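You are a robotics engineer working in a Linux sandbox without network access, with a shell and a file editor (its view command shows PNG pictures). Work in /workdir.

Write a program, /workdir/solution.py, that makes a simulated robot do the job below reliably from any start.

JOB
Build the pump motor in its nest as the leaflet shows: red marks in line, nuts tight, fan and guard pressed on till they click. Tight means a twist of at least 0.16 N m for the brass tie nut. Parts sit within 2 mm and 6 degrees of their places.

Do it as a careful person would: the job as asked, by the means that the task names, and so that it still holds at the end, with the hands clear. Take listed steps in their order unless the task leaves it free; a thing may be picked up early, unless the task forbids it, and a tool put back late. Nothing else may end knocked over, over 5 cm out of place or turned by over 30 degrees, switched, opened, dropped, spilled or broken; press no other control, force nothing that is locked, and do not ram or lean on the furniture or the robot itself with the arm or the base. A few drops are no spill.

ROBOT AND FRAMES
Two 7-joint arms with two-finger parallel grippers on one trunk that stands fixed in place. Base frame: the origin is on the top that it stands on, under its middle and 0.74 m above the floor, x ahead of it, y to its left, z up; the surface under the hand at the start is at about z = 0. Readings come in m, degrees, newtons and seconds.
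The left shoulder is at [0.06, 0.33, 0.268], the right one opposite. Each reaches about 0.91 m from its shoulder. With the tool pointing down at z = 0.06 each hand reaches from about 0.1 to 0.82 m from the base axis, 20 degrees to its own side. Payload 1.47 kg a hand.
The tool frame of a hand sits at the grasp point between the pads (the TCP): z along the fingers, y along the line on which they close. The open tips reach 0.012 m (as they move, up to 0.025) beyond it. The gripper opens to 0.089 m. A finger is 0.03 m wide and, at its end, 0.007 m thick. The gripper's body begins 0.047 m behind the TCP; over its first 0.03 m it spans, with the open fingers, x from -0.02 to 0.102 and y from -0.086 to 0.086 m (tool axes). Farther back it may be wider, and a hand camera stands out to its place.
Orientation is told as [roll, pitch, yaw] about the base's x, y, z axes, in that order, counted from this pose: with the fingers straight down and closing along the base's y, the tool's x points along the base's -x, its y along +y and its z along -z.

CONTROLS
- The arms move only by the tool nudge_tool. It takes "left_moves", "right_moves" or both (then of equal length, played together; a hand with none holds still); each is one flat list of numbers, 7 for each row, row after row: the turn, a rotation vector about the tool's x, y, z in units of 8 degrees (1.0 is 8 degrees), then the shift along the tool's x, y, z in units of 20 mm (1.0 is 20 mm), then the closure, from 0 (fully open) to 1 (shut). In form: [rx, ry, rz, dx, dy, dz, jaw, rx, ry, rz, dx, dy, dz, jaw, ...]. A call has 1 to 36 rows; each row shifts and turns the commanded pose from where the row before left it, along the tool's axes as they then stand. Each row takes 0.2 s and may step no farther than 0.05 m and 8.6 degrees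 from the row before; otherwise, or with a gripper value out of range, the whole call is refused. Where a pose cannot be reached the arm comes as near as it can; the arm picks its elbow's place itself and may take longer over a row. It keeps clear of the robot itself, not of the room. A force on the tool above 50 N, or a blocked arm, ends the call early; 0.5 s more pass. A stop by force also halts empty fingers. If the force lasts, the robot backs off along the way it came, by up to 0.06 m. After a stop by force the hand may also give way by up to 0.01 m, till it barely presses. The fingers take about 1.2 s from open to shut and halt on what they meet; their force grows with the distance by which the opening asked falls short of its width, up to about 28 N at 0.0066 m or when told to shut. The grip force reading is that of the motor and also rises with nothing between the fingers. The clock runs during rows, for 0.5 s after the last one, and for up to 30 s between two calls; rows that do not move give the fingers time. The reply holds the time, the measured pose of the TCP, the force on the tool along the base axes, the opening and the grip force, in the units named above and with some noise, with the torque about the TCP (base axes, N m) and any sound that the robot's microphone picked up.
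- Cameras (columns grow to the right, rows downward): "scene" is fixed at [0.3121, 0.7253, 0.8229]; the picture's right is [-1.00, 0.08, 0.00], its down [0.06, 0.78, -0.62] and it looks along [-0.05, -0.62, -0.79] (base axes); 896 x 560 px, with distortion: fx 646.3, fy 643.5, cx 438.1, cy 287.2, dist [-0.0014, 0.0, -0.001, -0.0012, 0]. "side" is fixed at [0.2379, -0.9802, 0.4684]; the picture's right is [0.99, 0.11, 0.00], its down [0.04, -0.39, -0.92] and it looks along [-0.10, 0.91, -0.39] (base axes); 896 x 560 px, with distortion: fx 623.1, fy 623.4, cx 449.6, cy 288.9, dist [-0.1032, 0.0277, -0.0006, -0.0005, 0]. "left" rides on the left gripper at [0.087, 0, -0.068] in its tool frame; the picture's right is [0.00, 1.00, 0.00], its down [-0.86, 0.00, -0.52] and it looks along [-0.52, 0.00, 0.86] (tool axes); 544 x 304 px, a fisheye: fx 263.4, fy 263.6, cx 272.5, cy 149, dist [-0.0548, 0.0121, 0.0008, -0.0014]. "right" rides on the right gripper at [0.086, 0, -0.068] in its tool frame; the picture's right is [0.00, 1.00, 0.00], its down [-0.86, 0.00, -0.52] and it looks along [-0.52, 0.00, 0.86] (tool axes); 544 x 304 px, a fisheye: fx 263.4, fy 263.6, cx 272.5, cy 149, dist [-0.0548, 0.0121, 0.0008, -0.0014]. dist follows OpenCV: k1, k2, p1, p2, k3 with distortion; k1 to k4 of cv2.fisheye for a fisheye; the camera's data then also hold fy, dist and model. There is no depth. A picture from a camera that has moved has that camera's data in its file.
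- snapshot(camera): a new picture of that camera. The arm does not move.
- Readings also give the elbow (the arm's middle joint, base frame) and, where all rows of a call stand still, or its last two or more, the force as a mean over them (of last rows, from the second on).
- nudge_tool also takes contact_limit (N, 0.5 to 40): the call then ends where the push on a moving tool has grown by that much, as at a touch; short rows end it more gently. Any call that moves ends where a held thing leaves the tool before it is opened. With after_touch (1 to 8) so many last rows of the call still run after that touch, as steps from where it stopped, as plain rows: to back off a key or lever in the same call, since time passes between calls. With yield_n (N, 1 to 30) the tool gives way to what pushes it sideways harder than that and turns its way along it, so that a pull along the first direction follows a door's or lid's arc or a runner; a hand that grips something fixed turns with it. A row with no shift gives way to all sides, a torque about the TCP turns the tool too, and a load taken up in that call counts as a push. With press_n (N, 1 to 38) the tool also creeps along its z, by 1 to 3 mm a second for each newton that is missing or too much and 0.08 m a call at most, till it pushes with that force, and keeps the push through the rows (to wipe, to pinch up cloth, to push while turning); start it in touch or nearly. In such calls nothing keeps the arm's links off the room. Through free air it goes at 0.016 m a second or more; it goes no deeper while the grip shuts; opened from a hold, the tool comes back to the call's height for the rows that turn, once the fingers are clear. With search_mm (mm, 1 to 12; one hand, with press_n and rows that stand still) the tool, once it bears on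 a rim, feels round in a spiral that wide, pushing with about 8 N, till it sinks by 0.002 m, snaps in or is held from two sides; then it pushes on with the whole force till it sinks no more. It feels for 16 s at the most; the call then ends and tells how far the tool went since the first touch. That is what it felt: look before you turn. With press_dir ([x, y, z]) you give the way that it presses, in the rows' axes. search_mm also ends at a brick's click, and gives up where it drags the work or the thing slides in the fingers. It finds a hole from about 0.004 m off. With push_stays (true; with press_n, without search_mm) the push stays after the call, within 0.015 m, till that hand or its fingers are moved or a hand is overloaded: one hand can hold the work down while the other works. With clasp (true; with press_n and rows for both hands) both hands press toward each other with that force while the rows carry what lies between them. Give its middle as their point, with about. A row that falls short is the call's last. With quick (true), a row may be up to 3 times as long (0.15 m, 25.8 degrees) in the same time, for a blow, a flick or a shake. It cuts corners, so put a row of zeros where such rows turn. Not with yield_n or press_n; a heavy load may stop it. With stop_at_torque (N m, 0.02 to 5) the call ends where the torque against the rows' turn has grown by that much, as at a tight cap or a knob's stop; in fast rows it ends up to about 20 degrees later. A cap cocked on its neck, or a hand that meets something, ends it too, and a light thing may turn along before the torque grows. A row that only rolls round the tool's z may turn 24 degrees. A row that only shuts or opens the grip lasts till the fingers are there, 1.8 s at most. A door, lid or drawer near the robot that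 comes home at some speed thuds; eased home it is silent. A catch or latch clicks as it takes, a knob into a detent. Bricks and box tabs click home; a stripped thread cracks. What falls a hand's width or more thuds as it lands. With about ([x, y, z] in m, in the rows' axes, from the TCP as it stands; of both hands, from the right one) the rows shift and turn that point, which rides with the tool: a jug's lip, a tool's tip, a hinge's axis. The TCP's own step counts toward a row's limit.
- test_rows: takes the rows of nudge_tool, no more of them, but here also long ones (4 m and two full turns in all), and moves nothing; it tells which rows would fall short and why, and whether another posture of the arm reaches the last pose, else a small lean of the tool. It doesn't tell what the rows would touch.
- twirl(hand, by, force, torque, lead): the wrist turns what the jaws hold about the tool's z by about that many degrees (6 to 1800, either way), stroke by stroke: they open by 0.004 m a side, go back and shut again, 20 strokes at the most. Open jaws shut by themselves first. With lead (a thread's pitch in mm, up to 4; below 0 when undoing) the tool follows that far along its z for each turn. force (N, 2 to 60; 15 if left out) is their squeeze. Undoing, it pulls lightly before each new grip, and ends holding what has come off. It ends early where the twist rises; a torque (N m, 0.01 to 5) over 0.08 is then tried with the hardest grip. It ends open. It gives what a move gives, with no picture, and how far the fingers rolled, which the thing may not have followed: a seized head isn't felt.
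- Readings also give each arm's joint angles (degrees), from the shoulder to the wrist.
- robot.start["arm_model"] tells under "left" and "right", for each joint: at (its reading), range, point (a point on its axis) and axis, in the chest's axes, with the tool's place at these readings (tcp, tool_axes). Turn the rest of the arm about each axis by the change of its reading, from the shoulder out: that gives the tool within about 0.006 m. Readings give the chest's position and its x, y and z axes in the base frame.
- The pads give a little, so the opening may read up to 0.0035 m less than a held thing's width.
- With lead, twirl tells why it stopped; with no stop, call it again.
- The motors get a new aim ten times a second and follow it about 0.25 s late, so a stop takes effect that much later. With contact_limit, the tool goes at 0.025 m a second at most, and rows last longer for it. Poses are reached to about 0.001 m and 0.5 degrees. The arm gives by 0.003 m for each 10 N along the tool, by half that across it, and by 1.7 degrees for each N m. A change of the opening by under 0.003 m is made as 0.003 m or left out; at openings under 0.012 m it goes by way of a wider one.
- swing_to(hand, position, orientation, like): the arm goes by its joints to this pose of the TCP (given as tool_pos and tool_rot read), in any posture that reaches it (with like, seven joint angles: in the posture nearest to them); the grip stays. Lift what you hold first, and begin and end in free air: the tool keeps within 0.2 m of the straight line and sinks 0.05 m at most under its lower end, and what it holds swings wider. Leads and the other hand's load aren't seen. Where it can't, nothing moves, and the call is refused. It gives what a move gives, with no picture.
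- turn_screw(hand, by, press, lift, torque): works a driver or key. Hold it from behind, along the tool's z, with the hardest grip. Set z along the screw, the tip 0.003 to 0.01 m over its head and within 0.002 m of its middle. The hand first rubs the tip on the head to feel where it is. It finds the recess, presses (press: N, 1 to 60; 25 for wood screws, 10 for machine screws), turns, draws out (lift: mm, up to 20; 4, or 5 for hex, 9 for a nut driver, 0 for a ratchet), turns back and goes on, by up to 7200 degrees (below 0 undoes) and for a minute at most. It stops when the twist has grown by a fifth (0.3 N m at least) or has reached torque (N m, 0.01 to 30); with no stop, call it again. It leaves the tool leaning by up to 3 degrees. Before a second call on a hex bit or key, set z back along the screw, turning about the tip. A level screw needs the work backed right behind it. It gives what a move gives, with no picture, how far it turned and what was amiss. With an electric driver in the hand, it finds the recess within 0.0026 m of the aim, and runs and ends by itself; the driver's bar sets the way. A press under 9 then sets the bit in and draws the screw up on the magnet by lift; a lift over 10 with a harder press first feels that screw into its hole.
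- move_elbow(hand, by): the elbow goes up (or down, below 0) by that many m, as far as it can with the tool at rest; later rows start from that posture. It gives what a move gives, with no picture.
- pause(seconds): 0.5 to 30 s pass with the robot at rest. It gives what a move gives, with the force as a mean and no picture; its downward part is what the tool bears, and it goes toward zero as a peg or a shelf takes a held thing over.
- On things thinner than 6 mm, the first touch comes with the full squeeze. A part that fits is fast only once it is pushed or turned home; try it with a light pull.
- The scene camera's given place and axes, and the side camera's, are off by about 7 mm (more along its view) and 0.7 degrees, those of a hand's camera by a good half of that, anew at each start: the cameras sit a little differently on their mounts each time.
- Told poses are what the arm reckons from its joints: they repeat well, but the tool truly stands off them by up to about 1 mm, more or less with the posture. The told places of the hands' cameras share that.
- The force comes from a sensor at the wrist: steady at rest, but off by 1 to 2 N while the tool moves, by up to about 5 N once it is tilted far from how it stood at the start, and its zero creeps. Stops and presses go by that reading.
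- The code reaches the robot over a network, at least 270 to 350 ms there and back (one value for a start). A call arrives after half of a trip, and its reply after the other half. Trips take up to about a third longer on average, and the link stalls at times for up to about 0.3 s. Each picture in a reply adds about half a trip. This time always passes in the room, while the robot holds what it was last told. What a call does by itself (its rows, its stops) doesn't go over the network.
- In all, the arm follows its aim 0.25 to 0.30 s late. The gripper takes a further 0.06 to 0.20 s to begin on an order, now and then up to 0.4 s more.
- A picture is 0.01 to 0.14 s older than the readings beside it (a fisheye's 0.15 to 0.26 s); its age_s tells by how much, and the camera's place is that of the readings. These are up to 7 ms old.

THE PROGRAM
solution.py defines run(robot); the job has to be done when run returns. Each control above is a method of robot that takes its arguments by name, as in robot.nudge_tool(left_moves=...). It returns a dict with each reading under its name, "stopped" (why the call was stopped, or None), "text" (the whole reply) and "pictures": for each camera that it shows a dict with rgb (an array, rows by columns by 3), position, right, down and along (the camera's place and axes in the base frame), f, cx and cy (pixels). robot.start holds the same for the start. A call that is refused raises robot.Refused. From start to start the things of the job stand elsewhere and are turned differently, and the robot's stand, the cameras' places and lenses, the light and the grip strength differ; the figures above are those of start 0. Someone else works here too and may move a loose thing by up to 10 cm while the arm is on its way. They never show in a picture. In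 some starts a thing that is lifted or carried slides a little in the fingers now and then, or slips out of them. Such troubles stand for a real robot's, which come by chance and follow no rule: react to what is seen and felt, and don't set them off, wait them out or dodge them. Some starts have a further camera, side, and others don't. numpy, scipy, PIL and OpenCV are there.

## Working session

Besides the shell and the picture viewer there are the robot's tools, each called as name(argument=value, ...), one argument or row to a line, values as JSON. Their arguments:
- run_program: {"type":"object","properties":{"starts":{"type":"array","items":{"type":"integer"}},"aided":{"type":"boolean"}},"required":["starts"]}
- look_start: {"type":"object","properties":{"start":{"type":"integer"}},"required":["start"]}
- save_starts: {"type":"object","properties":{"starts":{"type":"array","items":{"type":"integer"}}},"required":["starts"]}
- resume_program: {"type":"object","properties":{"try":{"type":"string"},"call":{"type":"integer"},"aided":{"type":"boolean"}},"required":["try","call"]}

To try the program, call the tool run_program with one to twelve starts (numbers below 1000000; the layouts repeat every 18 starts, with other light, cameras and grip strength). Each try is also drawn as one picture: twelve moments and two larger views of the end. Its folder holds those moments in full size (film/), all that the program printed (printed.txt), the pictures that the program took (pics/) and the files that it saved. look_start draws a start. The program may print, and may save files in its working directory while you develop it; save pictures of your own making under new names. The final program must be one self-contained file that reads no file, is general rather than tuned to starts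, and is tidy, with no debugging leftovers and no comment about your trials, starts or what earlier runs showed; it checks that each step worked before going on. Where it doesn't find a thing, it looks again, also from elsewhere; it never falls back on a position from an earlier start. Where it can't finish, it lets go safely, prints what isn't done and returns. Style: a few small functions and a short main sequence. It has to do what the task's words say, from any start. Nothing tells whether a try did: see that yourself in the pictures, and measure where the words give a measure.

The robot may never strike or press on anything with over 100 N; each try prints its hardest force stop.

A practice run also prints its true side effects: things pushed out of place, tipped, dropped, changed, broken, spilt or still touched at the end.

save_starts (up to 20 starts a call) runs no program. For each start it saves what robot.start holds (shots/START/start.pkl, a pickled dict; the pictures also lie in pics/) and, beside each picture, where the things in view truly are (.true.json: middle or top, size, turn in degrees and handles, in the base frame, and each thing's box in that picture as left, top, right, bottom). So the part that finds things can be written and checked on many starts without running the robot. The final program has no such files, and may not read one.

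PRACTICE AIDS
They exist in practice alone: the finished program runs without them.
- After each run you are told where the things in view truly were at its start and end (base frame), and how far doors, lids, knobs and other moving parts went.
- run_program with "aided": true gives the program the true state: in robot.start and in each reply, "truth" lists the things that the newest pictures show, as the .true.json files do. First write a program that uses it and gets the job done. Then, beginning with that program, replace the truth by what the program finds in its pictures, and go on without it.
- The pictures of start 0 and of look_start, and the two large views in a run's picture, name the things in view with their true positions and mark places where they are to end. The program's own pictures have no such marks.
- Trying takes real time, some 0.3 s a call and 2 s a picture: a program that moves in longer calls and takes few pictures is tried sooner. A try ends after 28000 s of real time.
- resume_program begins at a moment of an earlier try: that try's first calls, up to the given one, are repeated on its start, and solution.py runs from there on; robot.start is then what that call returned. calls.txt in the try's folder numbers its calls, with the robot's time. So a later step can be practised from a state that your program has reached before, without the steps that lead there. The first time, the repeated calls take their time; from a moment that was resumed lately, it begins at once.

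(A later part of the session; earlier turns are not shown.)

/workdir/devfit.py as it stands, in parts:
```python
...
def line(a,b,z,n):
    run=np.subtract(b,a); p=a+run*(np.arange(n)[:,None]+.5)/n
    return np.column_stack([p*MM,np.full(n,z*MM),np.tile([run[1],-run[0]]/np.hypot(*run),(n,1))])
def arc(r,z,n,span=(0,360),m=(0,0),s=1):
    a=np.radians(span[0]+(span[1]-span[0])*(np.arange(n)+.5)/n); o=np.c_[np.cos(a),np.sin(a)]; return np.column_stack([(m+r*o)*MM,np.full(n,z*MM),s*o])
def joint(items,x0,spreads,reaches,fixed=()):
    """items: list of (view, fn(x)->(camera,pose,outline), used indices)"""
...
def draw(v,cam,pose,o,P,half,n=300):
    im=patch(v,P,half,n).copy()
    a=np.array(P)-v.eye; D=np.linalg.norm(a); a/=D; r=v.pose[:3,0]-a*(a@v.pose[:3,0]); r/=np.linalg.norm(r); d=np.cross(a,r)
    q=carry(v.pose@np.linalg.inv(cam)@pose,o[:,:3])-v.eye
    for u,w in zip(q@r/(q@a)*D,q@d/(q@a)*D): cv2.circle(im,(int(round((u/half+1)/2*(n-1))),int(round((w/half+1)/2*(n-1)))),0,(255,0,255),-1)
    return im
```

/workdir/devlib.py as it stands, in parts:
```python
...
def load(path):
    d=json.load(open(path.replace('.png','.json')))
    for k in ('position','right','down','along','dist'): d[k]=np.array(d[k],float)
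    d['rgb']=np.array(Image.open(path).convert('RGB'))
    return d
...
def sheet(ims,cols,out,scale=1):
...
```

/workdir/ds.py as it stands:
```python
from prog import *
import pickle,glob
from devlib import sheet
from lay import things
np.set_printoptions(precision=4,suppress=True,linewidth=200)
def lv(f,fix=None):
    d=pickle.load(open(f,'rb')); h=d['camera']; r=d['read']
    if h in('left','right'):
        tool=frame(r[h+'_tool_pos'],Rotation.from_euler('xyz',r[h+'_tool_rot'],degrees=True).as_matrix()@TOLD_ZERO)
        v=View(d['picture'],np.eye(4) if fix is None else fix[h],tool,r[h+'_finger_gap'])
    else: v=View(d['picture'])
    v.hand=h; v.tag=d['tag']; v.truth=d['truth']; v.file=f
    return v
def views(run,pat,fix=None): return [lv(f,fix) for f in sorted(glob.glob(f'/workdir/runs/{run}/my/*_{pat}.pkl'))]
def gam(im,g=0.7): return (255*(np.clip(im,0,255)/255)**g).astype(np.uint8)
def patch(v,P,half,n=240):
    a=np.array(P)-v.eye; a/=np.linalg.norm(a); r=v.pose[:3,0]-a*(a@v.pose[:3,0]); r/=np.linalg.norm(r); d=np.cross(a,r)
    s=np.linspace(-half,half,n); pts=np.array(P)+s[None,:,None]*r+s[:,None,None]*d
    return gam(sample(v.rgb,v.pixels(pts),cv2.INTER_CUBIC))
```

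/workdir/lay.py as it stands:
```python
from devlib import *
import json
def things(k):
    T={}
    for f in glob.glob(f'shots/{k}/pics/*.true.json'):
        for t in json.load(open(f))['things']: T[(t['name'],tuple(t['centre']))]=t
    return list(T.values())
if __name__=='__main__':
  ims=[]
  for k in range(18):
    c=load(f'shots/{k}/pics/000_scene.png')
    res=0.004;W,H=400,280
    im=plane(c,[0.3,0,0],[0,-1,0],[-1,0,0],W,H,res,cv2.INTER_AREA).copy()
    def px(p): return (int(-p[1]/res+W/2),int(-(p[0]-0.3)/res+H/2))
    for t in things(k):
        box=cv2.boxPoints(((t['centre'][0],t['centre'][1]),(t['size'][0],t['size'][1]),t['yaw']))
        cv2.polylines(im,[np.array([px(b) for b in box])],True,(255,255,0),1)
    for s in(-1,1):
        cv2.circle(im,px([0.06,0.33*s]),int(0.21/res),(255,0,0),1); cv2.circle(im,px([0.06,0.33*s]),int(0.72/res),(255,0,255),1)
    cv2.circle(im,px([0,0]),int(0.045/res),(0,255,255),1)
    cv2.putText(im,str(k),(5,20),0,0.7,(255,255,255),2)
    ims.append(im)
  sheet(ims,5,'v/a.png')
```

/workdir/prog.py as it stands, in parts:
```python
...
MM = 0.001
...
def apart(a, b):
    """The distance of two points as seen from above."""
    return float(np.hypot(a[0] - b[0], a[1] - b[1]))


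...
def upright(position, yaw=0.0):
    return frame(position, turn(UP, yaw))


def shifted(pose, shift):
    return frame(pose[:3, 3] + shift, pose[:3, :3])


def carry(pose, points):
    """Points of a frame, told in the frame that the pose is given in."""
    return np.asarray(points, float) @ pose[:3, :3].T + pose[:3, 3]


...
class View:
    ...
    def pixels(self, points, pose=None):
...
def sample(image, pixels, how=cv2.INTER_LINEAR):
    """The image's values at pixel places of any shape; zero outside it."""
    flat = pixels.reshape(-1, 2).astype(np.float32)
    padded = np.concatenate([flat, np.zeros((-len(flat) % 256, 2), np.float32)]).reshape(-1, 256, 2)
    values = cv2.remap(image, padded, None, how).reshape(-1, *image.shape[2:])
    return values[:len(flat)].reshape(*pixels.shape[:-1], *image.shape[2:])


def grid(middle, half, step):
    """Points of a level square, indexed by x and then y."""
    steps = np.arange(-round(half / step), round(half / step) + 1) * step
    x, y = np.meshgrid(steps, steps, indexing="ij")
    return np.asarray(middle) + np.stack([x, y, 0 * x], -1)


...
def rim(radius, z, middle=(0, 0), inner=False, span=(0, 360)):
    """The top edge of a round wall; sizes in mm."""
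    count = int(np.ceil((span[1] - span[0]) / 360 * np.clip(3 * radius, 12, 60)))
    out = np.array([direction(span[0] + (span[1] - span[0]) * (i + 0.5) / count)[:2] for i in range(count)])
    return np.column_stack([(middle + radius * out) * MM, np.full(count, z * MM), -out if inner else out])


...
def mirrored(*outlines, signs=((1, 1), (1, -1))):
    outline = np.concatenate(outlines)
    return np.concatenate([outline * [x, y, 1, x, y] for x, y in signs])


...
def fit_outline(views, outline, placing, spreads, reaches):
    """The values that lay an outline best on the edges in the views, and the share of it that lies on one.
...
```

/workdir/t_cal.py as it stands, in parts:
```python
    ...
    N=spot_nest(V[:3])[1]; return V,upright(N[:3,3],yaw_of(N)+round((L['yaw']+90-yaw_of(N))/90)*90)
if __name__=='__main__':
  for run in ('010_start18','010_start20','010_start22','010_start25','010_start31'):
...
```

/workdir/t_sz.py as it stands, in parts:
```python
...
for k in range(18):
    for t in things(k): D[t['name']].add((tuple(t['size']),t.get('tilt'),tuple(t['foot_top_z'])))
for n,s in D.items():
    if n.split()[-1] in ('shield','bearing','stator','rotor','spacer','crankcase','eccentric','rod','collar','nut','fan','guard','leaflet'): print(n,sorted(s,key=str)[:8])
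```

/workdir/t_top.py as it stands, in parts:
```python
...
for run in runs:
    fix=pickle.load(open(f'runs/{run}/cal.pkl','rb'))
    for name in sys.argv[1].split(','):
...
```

View /workdir/v/b.png

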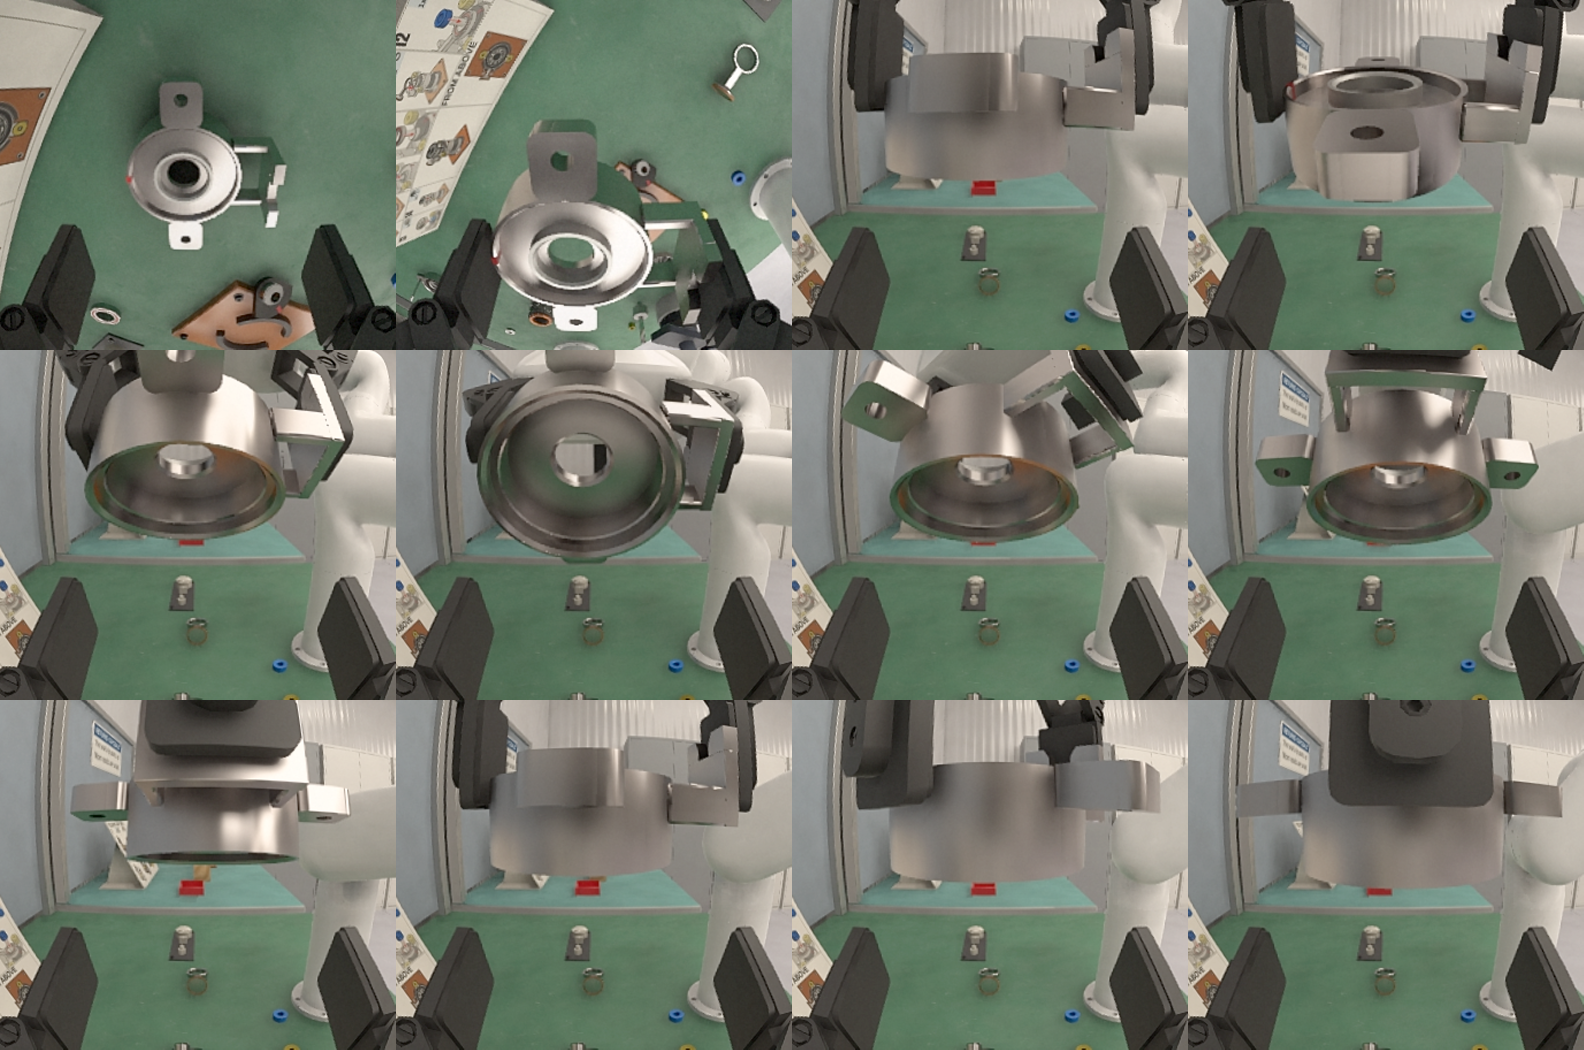

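View /workdir/v/a.png

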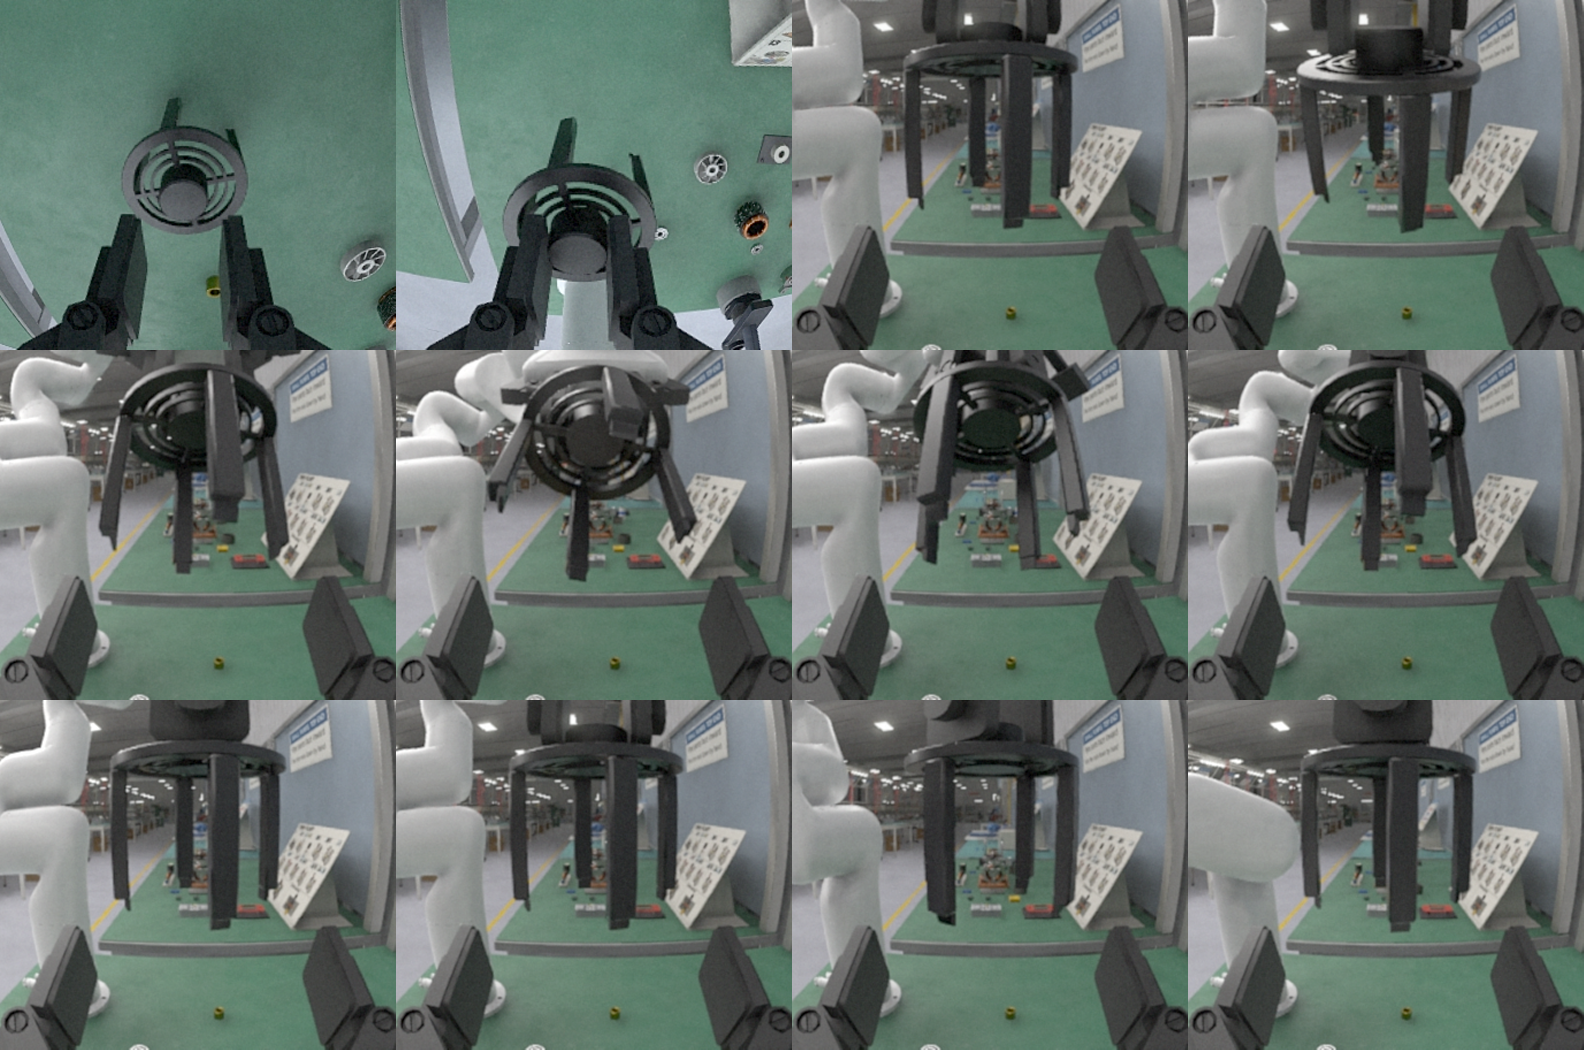

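```bash
cd /workdir; cat > t_avg.py <<'E'
from ds import *
import sys
RUNS=[d[5:] for d in sorted(glob.glob('runs/010_*'))]
def tops(name):
    out=[]
    for run in RUNS:
        fix=pickle.load(open(f'runs/{run}/cal.pkl','rb'))
        for v in views(run,'top_*'+name,fix):
            if v.hand+'_nest' not in fix: continue
            ts=[t for t in v.truth if t['name'].replace(' ','-')==v.tag[4:]]
            if not ts: continue
            t=min(ts,key=lambda t:apart(t['centre'],v.eye)); v.run=run
            out.append((v,t))
    return out
K={'shield':(22,[(31,22),(13.2,14)],0,60),'stator':(38,[(28,38)],0,32),'crankcase':(31,[(31,31),(15.5,28)],0,60),'eccentric':(7,[(10,16)],0,32),'fan':(14,[(24.5,14),(9.5,14)],0,28),'guard':(54,[(32,54),(12,66)],0,36),
 'black-sealed-bearing':(8,[(13,8),(5,8)],0,16),'red-sealed-bearing':(8,[(16,8),(10,8)],0,19),'spacer':(15,[(8,15)],0,11),'nut':(14,[(10.3,14)],0,13),'collar':(10,[(11,10),(5,10)],0,14),'rotor':(39,[(16,39)],0,20)}
if __name__=='__main__':
  ims=[]
  for name,(z,rims,_,half) in K.items():
    acc=[]
    for v,t in tops(name):
        if apart(t['centre'],v.eye)>0.015 or t['tilt'] or t['foot_top_z'][0]: continue
        P=upright([*t['centre'][:2],0],t['yaw'])
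        if name=='crankcase': P=P@upright([-0.009,0,0])
        if name=='eccentric': P=P@upright([0.0,0,0])
        o=np.concatenate([rim(*r) for r in rims])
        if name!='eccentric':
            x,s=fit_outline([v],o,lambda x,v:(v.pose,shifted(P,[*x,0])),[.003]*2,[3,2,1.5,1,1])
            P=shifted(P,[*x,0]); print(name,v.run[9:],(x*1e3).round(1),round(s,2),end='; ')
        acc.append(sample(v.rgb,v.pixels(carry(P,grid([0,0,z*MM],half*MM,half*MM/200))),cv2.INTER_CUBIC))
    print()
    im=gam(np.mean(acc,0)).transpose(1,0,2)[::-1].copy()
    st=5 if half<40 else 10
    for m in range(-60,61,st):
        u=int(200+m/half*200); cv2.line(im,(u,395),(u,400),(255,255,0)); cv2.line(im,(0,u),(5,u),(255,255,0)); cv2.circle(im,(u,200),1,(255,0,255),-1); cv2.circle(im,(200,u),1,(255,0,255),-1)
    cv2.putText(im,f'{name[:8]} {half} z{z} n{len(acc)}',(8,15),0,0.5,(255,255,255)); ims.append(im)
  sheet(ims,4,'v/a.png')
E
python t_avg.py
```

```text
shield 18 [ 0.4 -0.2] 0.53; shield 20 [-0.9  0.3] 0.51; shield 22 [0.1 0.9] 0.52; shield 25 [-0.5 -0.8] 0.57; shield 29 [-0.3 -0.4] 0.35; shield 31 [0.2 0.3] 0.44; shield 32 [-0.2 -0.5] 0.53; shield 33 [-0.4 -0.1] 0.52; 
stator 18 [ 0.8 -0.3] 0.88; stator 20 [-0.8  0.3] 0.86; stator 22 [-0.1 -0.2] 0.72; stator 25 [-0.9  0.3] 0.75; stator 29 [-1.7 -0.9] 0.86; stator 31 [-0.   0.4] 0.78; stator 32 [0.1 0.1] 0.8; stator 33 [-1.1 -0.1] 0.88; 
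crankcase 20 [-0.5 -0.2] 0.12; crankcase 22 [-0.6  0.1] 0.14; crankcase 25 [0.3 0.2] 0.11; crankcase 29 [ 0.3 -0. ] 0.15; crankcase 31 [-0.2  0.2] 0.11; crankcase 32 [0.3 0.5] 0.15; crankcase 33 [0.3 0.2] 0.11; 

fan 18 [ 0.1 -0.6] 0.77; fan 20 [-0.3 -0.5] 0.77; fan 22 [1.  0.1] 0.75; fan 25 [-0.6 -0.3] 0.78; fan 29 [-0.6  0.1] 0.77; fan 31 [-0.4  0.8] 0.83; fan 32 [-0.9  0.1] 0.71; fan 33 [-0.5 -0.3] 0.73; 
guard 18 [ 0.4 -1. ] 0.79; guard 20 [-0.2 -0.4] 0.84; guard 22 [-0.4 -0.3] 0.78; guard 25 [-0.6 -0.2] 0.72; guard 29 [-0.8 -0.8] 0.76; guard 31 [-0.4 -0.1] 0.8; guard 32 [ 0.4 -0.3] 0.79; guard 33 [-0.7 -1. ] 0.56; 
black-sealed-bearing 18 [-0.4 -0.2] 0.48; black-sealed-bearing 18 [ 0.5 -0.2] 0.5; black-sealed-bearing 20 [-0.4 -0.5] 0.59; black-sealed-bearing 20 [-0.2  1.1] 0.7; black-sealed-bearing 22 [0.2 0.5] 0.66; black-sealed-bearing 22 [ 0.3 -0.1] 0.72; black-sealed-bearing 25 [-0.6 -0.3] 0.61; black-sealed-bearing 25 [-0.6 -0.2] 0.73; black-sealed-bearing 29 [-0.4 -0.3] 0.75; black-sealed-bearing 29 [-0.  -0.1] 0.62; black-sealed-bearing 31 [-0.2  0.6] 0.77; black-sealed-bearing 31 [ 0.2 -0.2] 0.79; black-sealed-bearing 32 [-0.2 -0.4] 0.7; black-sealed-bearing 33 [0.5 0.1] 0.62; black-sealed-bearing 33 [-0.3 -0.7] 0.52; 
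red-sealed-bearing 18 [-0.2 -0.8] 0.6; red-sealed-bearing 20 [0.9 0.2] 0.37; red-sealed-bearing 22 [-0.1 -0.1] 0.75; red-sealed-bearing 25 [-0.5 -0.9] 0.67; red-sealed-bearing 29 [-0.4  0.4] 0.65; red-sealed-bearing 32 [-0.  0.] 0.61; red-sealed-bearing 33 [-0.9 -0.8] 0.64; 
spacer 18 [ 0.2 -0.9] 0.63; spacer 20 [-0.5  0.1] 0.61; spacer 22 [0.4 0.6] 0.81; spacer 25 [-0.1 -0.5] 0.83; spacer 29 [-0.   0.5] 0.74; spacer 31 [0.4 0. ] 0.84; spacer 32 [-0.1  0.7] 0.61; spacer 33 [-1.1 -1. ] 0.72; 
nut 18 [-0.2 -0.6] 0.9; nut 20 [0.1 0.1] 0.84; nut 20 [0.6 0.9] 0.79; nut 22 [0.6 0.4] 0.88; nut 22 [ 0.6 -0.3] 0.91; nut 25 [-0.3  0.4] 0.82; nut 25 [-0.1  1. ] 0.81; nut 29 [-0.7 -0. ] 0.89; nut 31 [-0.1  0.2] 0.87; nut 31 [-0.5  1.2] 0.84; nut 32 [-0.7 -0.1] 0.9; nut 32 [-0.3  0.1] 0.92; nut 33 [-0.4 -0.5] 0.88; nut 33 [-1.1 -0.5] 0.9; 
collar 18 [-0.1 -0.1] 0.79; collar 20 [1.1 0.3] 0.88; collar 22 [0.3 0.1] 0.89; collar 29 [-1.1 -0.1] 0.88; collar 31 [0.4 1. ] 0.89; collar 32 [-0.8 -0. ] 0.86; collar 33 [-0.9 -0. ] 0.88; 
rotor 18 [0.3 0.3] 0.32; rotor 22 [-0.4 -0.6] 0.38; rotor 25 [0.8 0.5] 0.36; rotor 29 [ 0.2 -0.3] 0.27; rotor 31 [-0.5 -0.1] 0.29; rotor 32 [0.4 0.1] 0.32; rotor 33 [-0.2 -0. ] 0.34; 
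```

View /workdir/v/a.png

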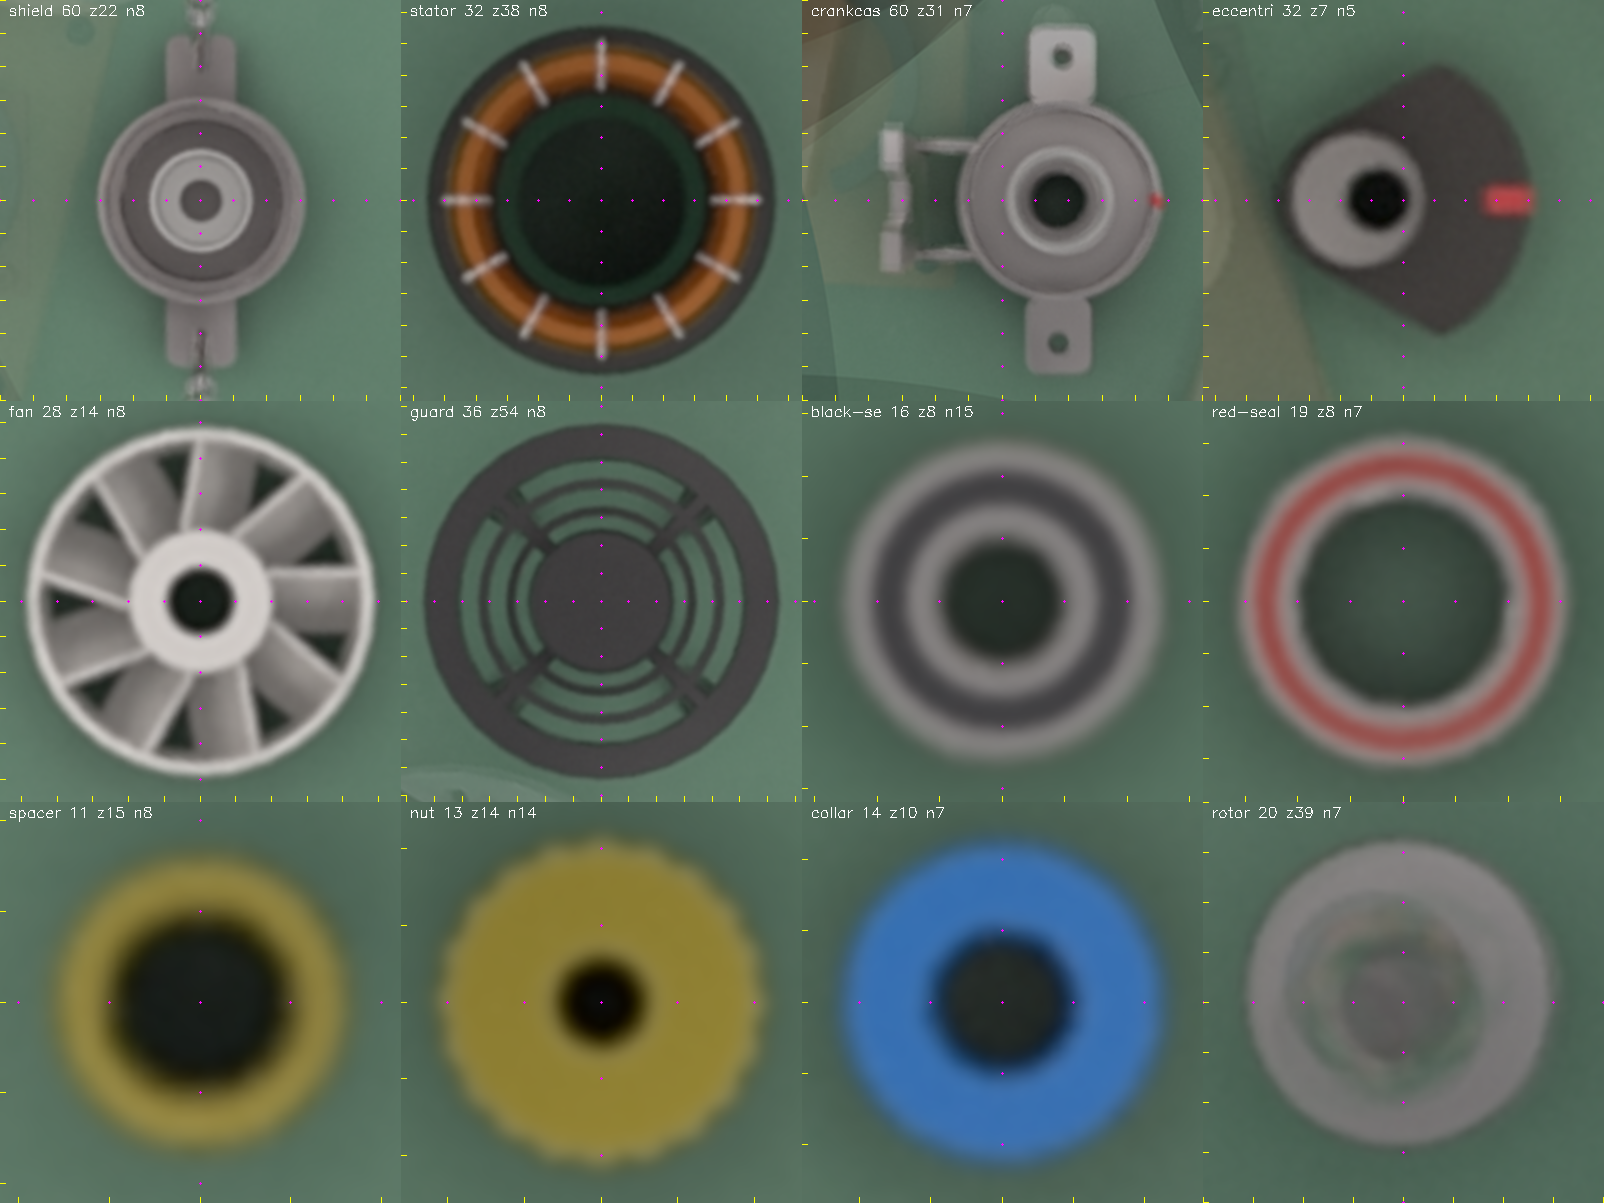

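```bash
cd /workdir; cat > t_show2.py <<'E'
from devlib import *
import sys
ims=[]
for spec in sys.argv[1:]:
    run,name,tags=spec.split('/')
    for tag in tags.split(','):
        tag=tag if not tag.isdigit() else 'show'+tag
        c=load(f'runs/{run}/my/{name}_{tag}.png')
        im=c['rgb']; im=(255*(im/255)**0.7).astype(np.uint8)
        ims.append(cv2.resize(im[:,120:424],None,fx=1.3,fy=1.3,interpolation=cv2.INTER_CUBIC))
sheet(ims,4,'v/a.png')
E
python t_show2.py 006_start15/rotor/pre,held,0,2 006_start7/shield/pre,held,1,3 006_start14/rod/pre,held 007_start17/nut/held,2
```

```text
(no output)
```

View /workdir/v/a.png

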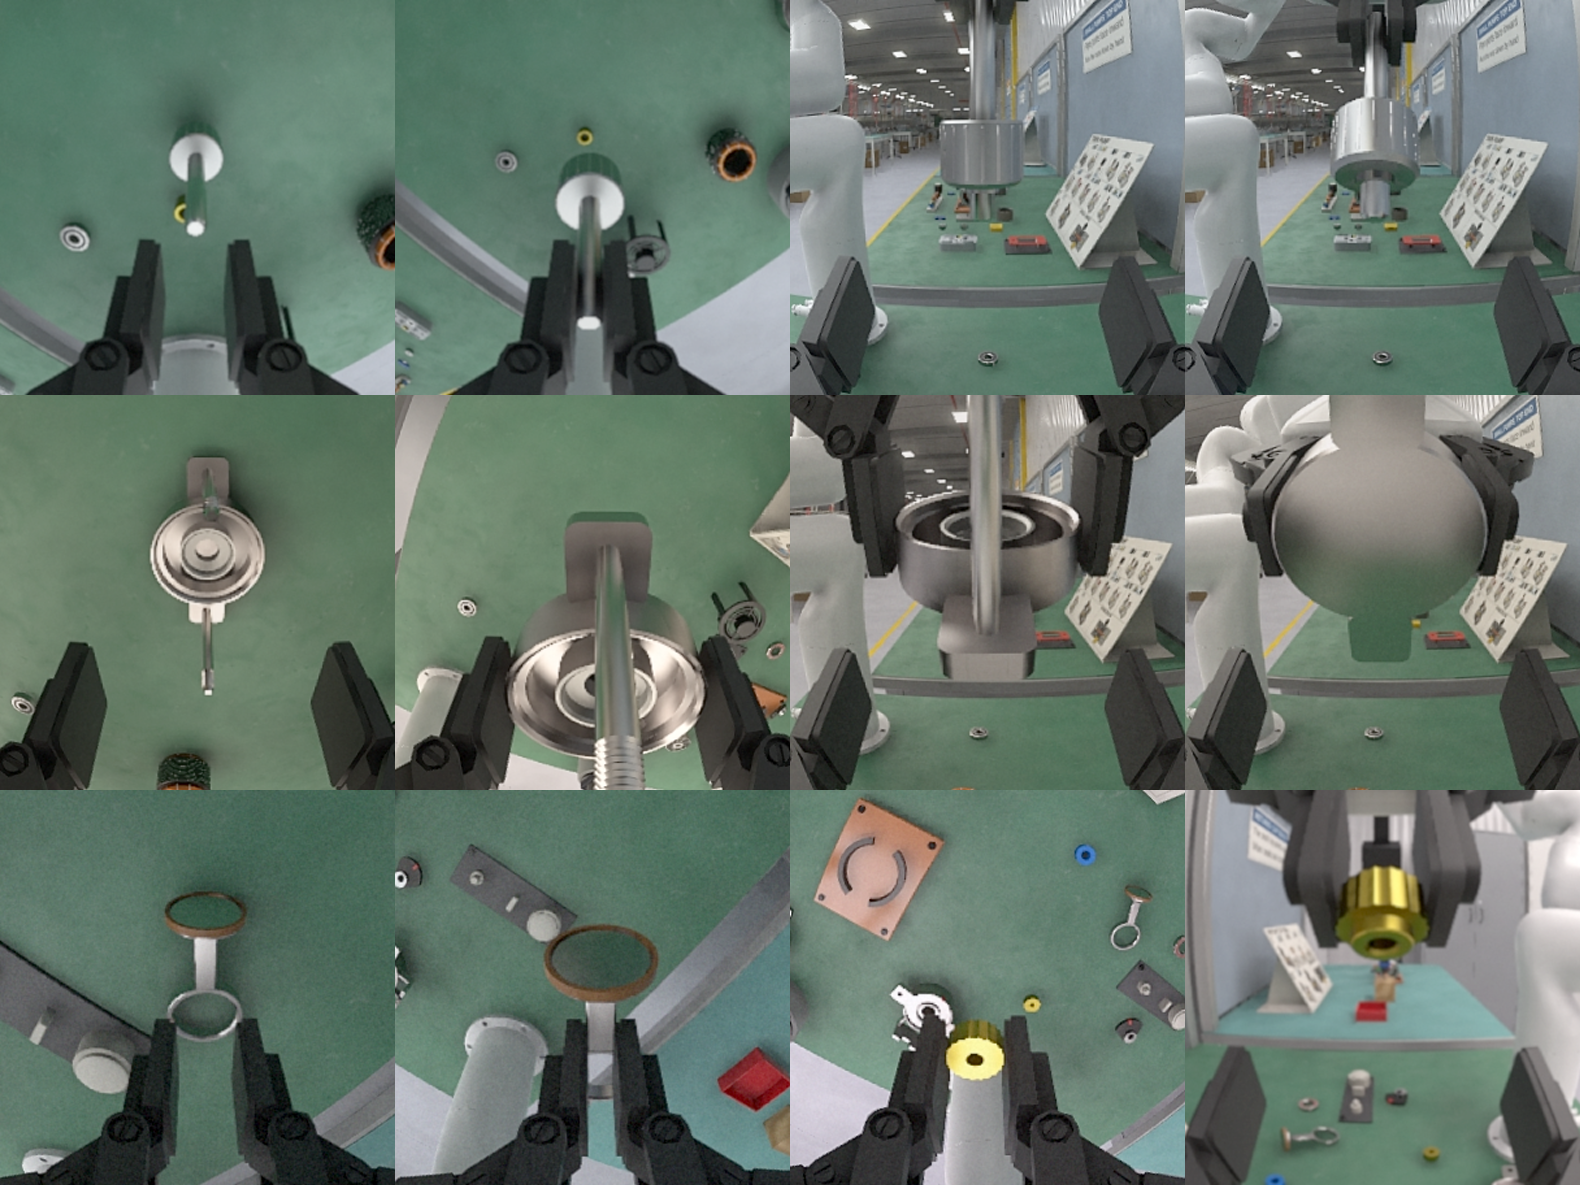

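```bash
cd /workdir; cat > t_dims.py <<'E'
from devfit import *
from t_avg import tops,RUNS
from devlib import load
import sys
def shield(d):
    return np.concatenate([arc(d[0],22,48),arc(d[1],22,48,s=-1),arc(d[2],d[3],40,s=-1),arc(d[4],d[5],36),arc(d[6],d[5],36,s=-1),arc(d[7],d[8],20,s=-1),
      mirrored(line((d[9],36),(d[9],50),d[10],6),line((7,d[11]),(3,d[11]),d[10],2),signs=ALL_ROUND)])
def crank(d):
    return np.concatenate([mirrored(arc(d[0],d[1],12,(0,65)),arc(d[2],d[1],24,(0,180),s=-1),arc(d[3],d[4],18,(0,180)),arc(d[5],d[4],18,(0,180),s=-1),arc(d[6],d[7],12,(0,180),s=-1),
      line((d[8],33),(d[8],50),d[9],7),line((-d[8],50),(-d[8],33),d[9],7),line((7,53),(-7,53),d[9],6),arc(d[10],d[9],12,m=(0,d[11]),s=-1),
      line((-49,d[12]-1),(-49,d[13]+1),45,4),line((-d[14],d[13]+1),(-d[14],d[12]-1),45,4),line((-44,d[12]),(-48,d[12]),45,2),line((-48,d[13]),(-44,d[13]),45,2))])
def ecc(d):
    R,z,rh,ex,ro,cx,cy,bx,by,rb=d
    return np.concatenate([arc(rh,16,32,m=(-ex,0)),arc(ro,16,20,s=-1),mirrored(arc(R,z,10,(8,60)),line((cx,cy),(bx,by),z,9))])
def rod(d):
    return np.concatenate([arc(d[0],8,44,(25,335)),arc(d[1],8,48,s=-1),mirrored(line((d[4],d[2]),(22,d[2]),d[3],9))])
def rings(*zs): return lambda d:np.concatenate([arc(d[i],d[len(zs)] if z is None else z,40) for i,z in enumerate(zs)])
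def guard(d): return np.concatenate([arc(d[0],d[6],60),arc(d[1],d[6],48,s=-1),arc(d[2],66,36)]+[mirrored(arc(r,d[7],5,(0,32)),arc(r,d[7],5,(58,90)),signs=ALL_ROUND) for r in d[3:6]])
M={'shield':(shield,[31,29,25,17,15.3,14,13.3,6.3,5,10,8,53],0),'crankcase':(crank,[31,28,29,16,30,13.3,8.5,22,10,33,3.2,44,19,8,43],9),
 'eccentric':(ecc,[25,7,10,3,5,9,21,-9,10,12],-4),'stator':(rings(None,None),[28,17,38],0),'fan':(rings(14,14,14,14),[24.5,22.5,10,4.8],0),
 'guard':(guard,[32,25.5,12,22,20.3,17,54,53],0),'black-sealed-bearing':(rings(8,8,8,8),[12.7,10.6,7.6,4.9],0),'red-sealed-bearing':(rings(8,8,8,8),[15.7,14,11.6,10],0),
 'spacer':(rings(15,15),[8,5.2],0),'nut':(rings(14,14),[10.3,3],0),'collar':(rings(10,10),[11,5],0),'rotor':(rings(None),[15.3,37],0)}
def items(name):
    out=[(v,t) for v,t in tops(name)]
    for run in RUNS:
        fix=pickle.load(open(f'runs/{run}/cal.pkl','rb'))
        for v in views(run,'top_*',fix)+views(run,'cal*',fix):
            if v.hand+'_nest' not in fix or v.tag.endswith(name): continue
            for t in v.truth:
                if t['name'].replace(' ','-').endswith(name):
                    px=v.pixels(np.array(t['centre'])); D=np.linalg.norm(t['centre']-v.eye)
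                    if D<0.24 and 60<px[0]<484 and 30<px[1]<200: v.run=run; out.append((v,t))
    return [(v,t) for v,t in out if not t['tilt'] and not t['foot_top_z'][0]]
if __name__=='__main__':
  ims=[]
  for name in sys.argv[1:]:
    model,d0,off=M[name]; n=len(d0); I=items(name)[:22]
    def fn(i,v,t):
        P=upright([*t['centre'][:2],0],t['yaw'])@upright([off*MM,0,0]); k=n+4*i
        return v,lambda x:(v.pose,P@upright(x[k:k+3],x[k+3]),model(x[:n])),list(range(n))+[k,k+1,k+2,k+3]
    F=[fn(i,*a) for i,a in enumerate(I)]; sp=[.001,.001,.0003,1]*len(I)
    x,rs=joint(F,d0+[0]*4*len(I),[.01]*n+sp,[2.5,2,2])
    x,rs=joint(F,x,[1.5]*n+sp,[2.5,2,2,1.5,1.5,1,1,1,1])
    print(name,len(I),x[:n].round(2).tolist(),round(float(np.median(abs(np.concatenate(rs)))),2),'z',x[n+2::4].mean().round(4))
    order=np.argsort([-apart(v.eye,t['centre']) for v,t in I])
    for j in (order[0],order[2],order[4],order[-1]):
        v,t=I[j]; ims.append(draw(v,*F[j][1](x),t['centre'],max(t['size'][:2])*0.65,380))
  sheet(ims,4,'v/a.png')
E
python t_dims.py  stator fan guard black-sealed-bearing red-sealed-bearing spacer nut collar; python t_dims.py shield crankcase eccentric rotor
```

```text
stator 12 [27.87, 17.66, 38.41] 0.19 z -0.0002
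fan 17 [24.39, 22.44, 9.95, 4.74] 0.2 z -0.0003
guard 12 [31.87, 25.18, 11.91, 22.31, 20.39, 17.26, 54.36, 52.82] 0.16 z 0.0001
black-sealed-bearing 22 [12.69, 10.37, 7.63, 4.96] 0.17 z -0.0001
red-sealed-bearing 22 [15.74, 13.99, 12.0, 9.93] 0.23 z 0.0001
spacer 14 [7.85, 5.18] 0.18 z -0.0001
nut 22 [10.3, 2.82] 0.11 z -0.0
collar 17 [10.92, 5.01] 0.12 z -0.0001
shield 14 [31.01, 28.78, 24.84, 17.81, 15.96, 15.83, 13.97, 6.8, 5.89, 11.06, 9.65, 52.79] 0.23 z 0.0001
crankcase 21 [31.19, 27.47, 28.73, 16.05, 27.8, 14.0, 9.01, 21.4, 10.07, 28.13, 3.13, 43.77, 19.18, 8.36, 43.82] 0.28 z 0.0001
eccentric 15 [23.94, 8.46, 9.97, 3.06, 4.77, 8.76, 21.41, -9.59, 11.04, 12.0] 0.14 z -0.0003
rotor 17 [15.37, 37.03] 0.23 z 0.0001
```

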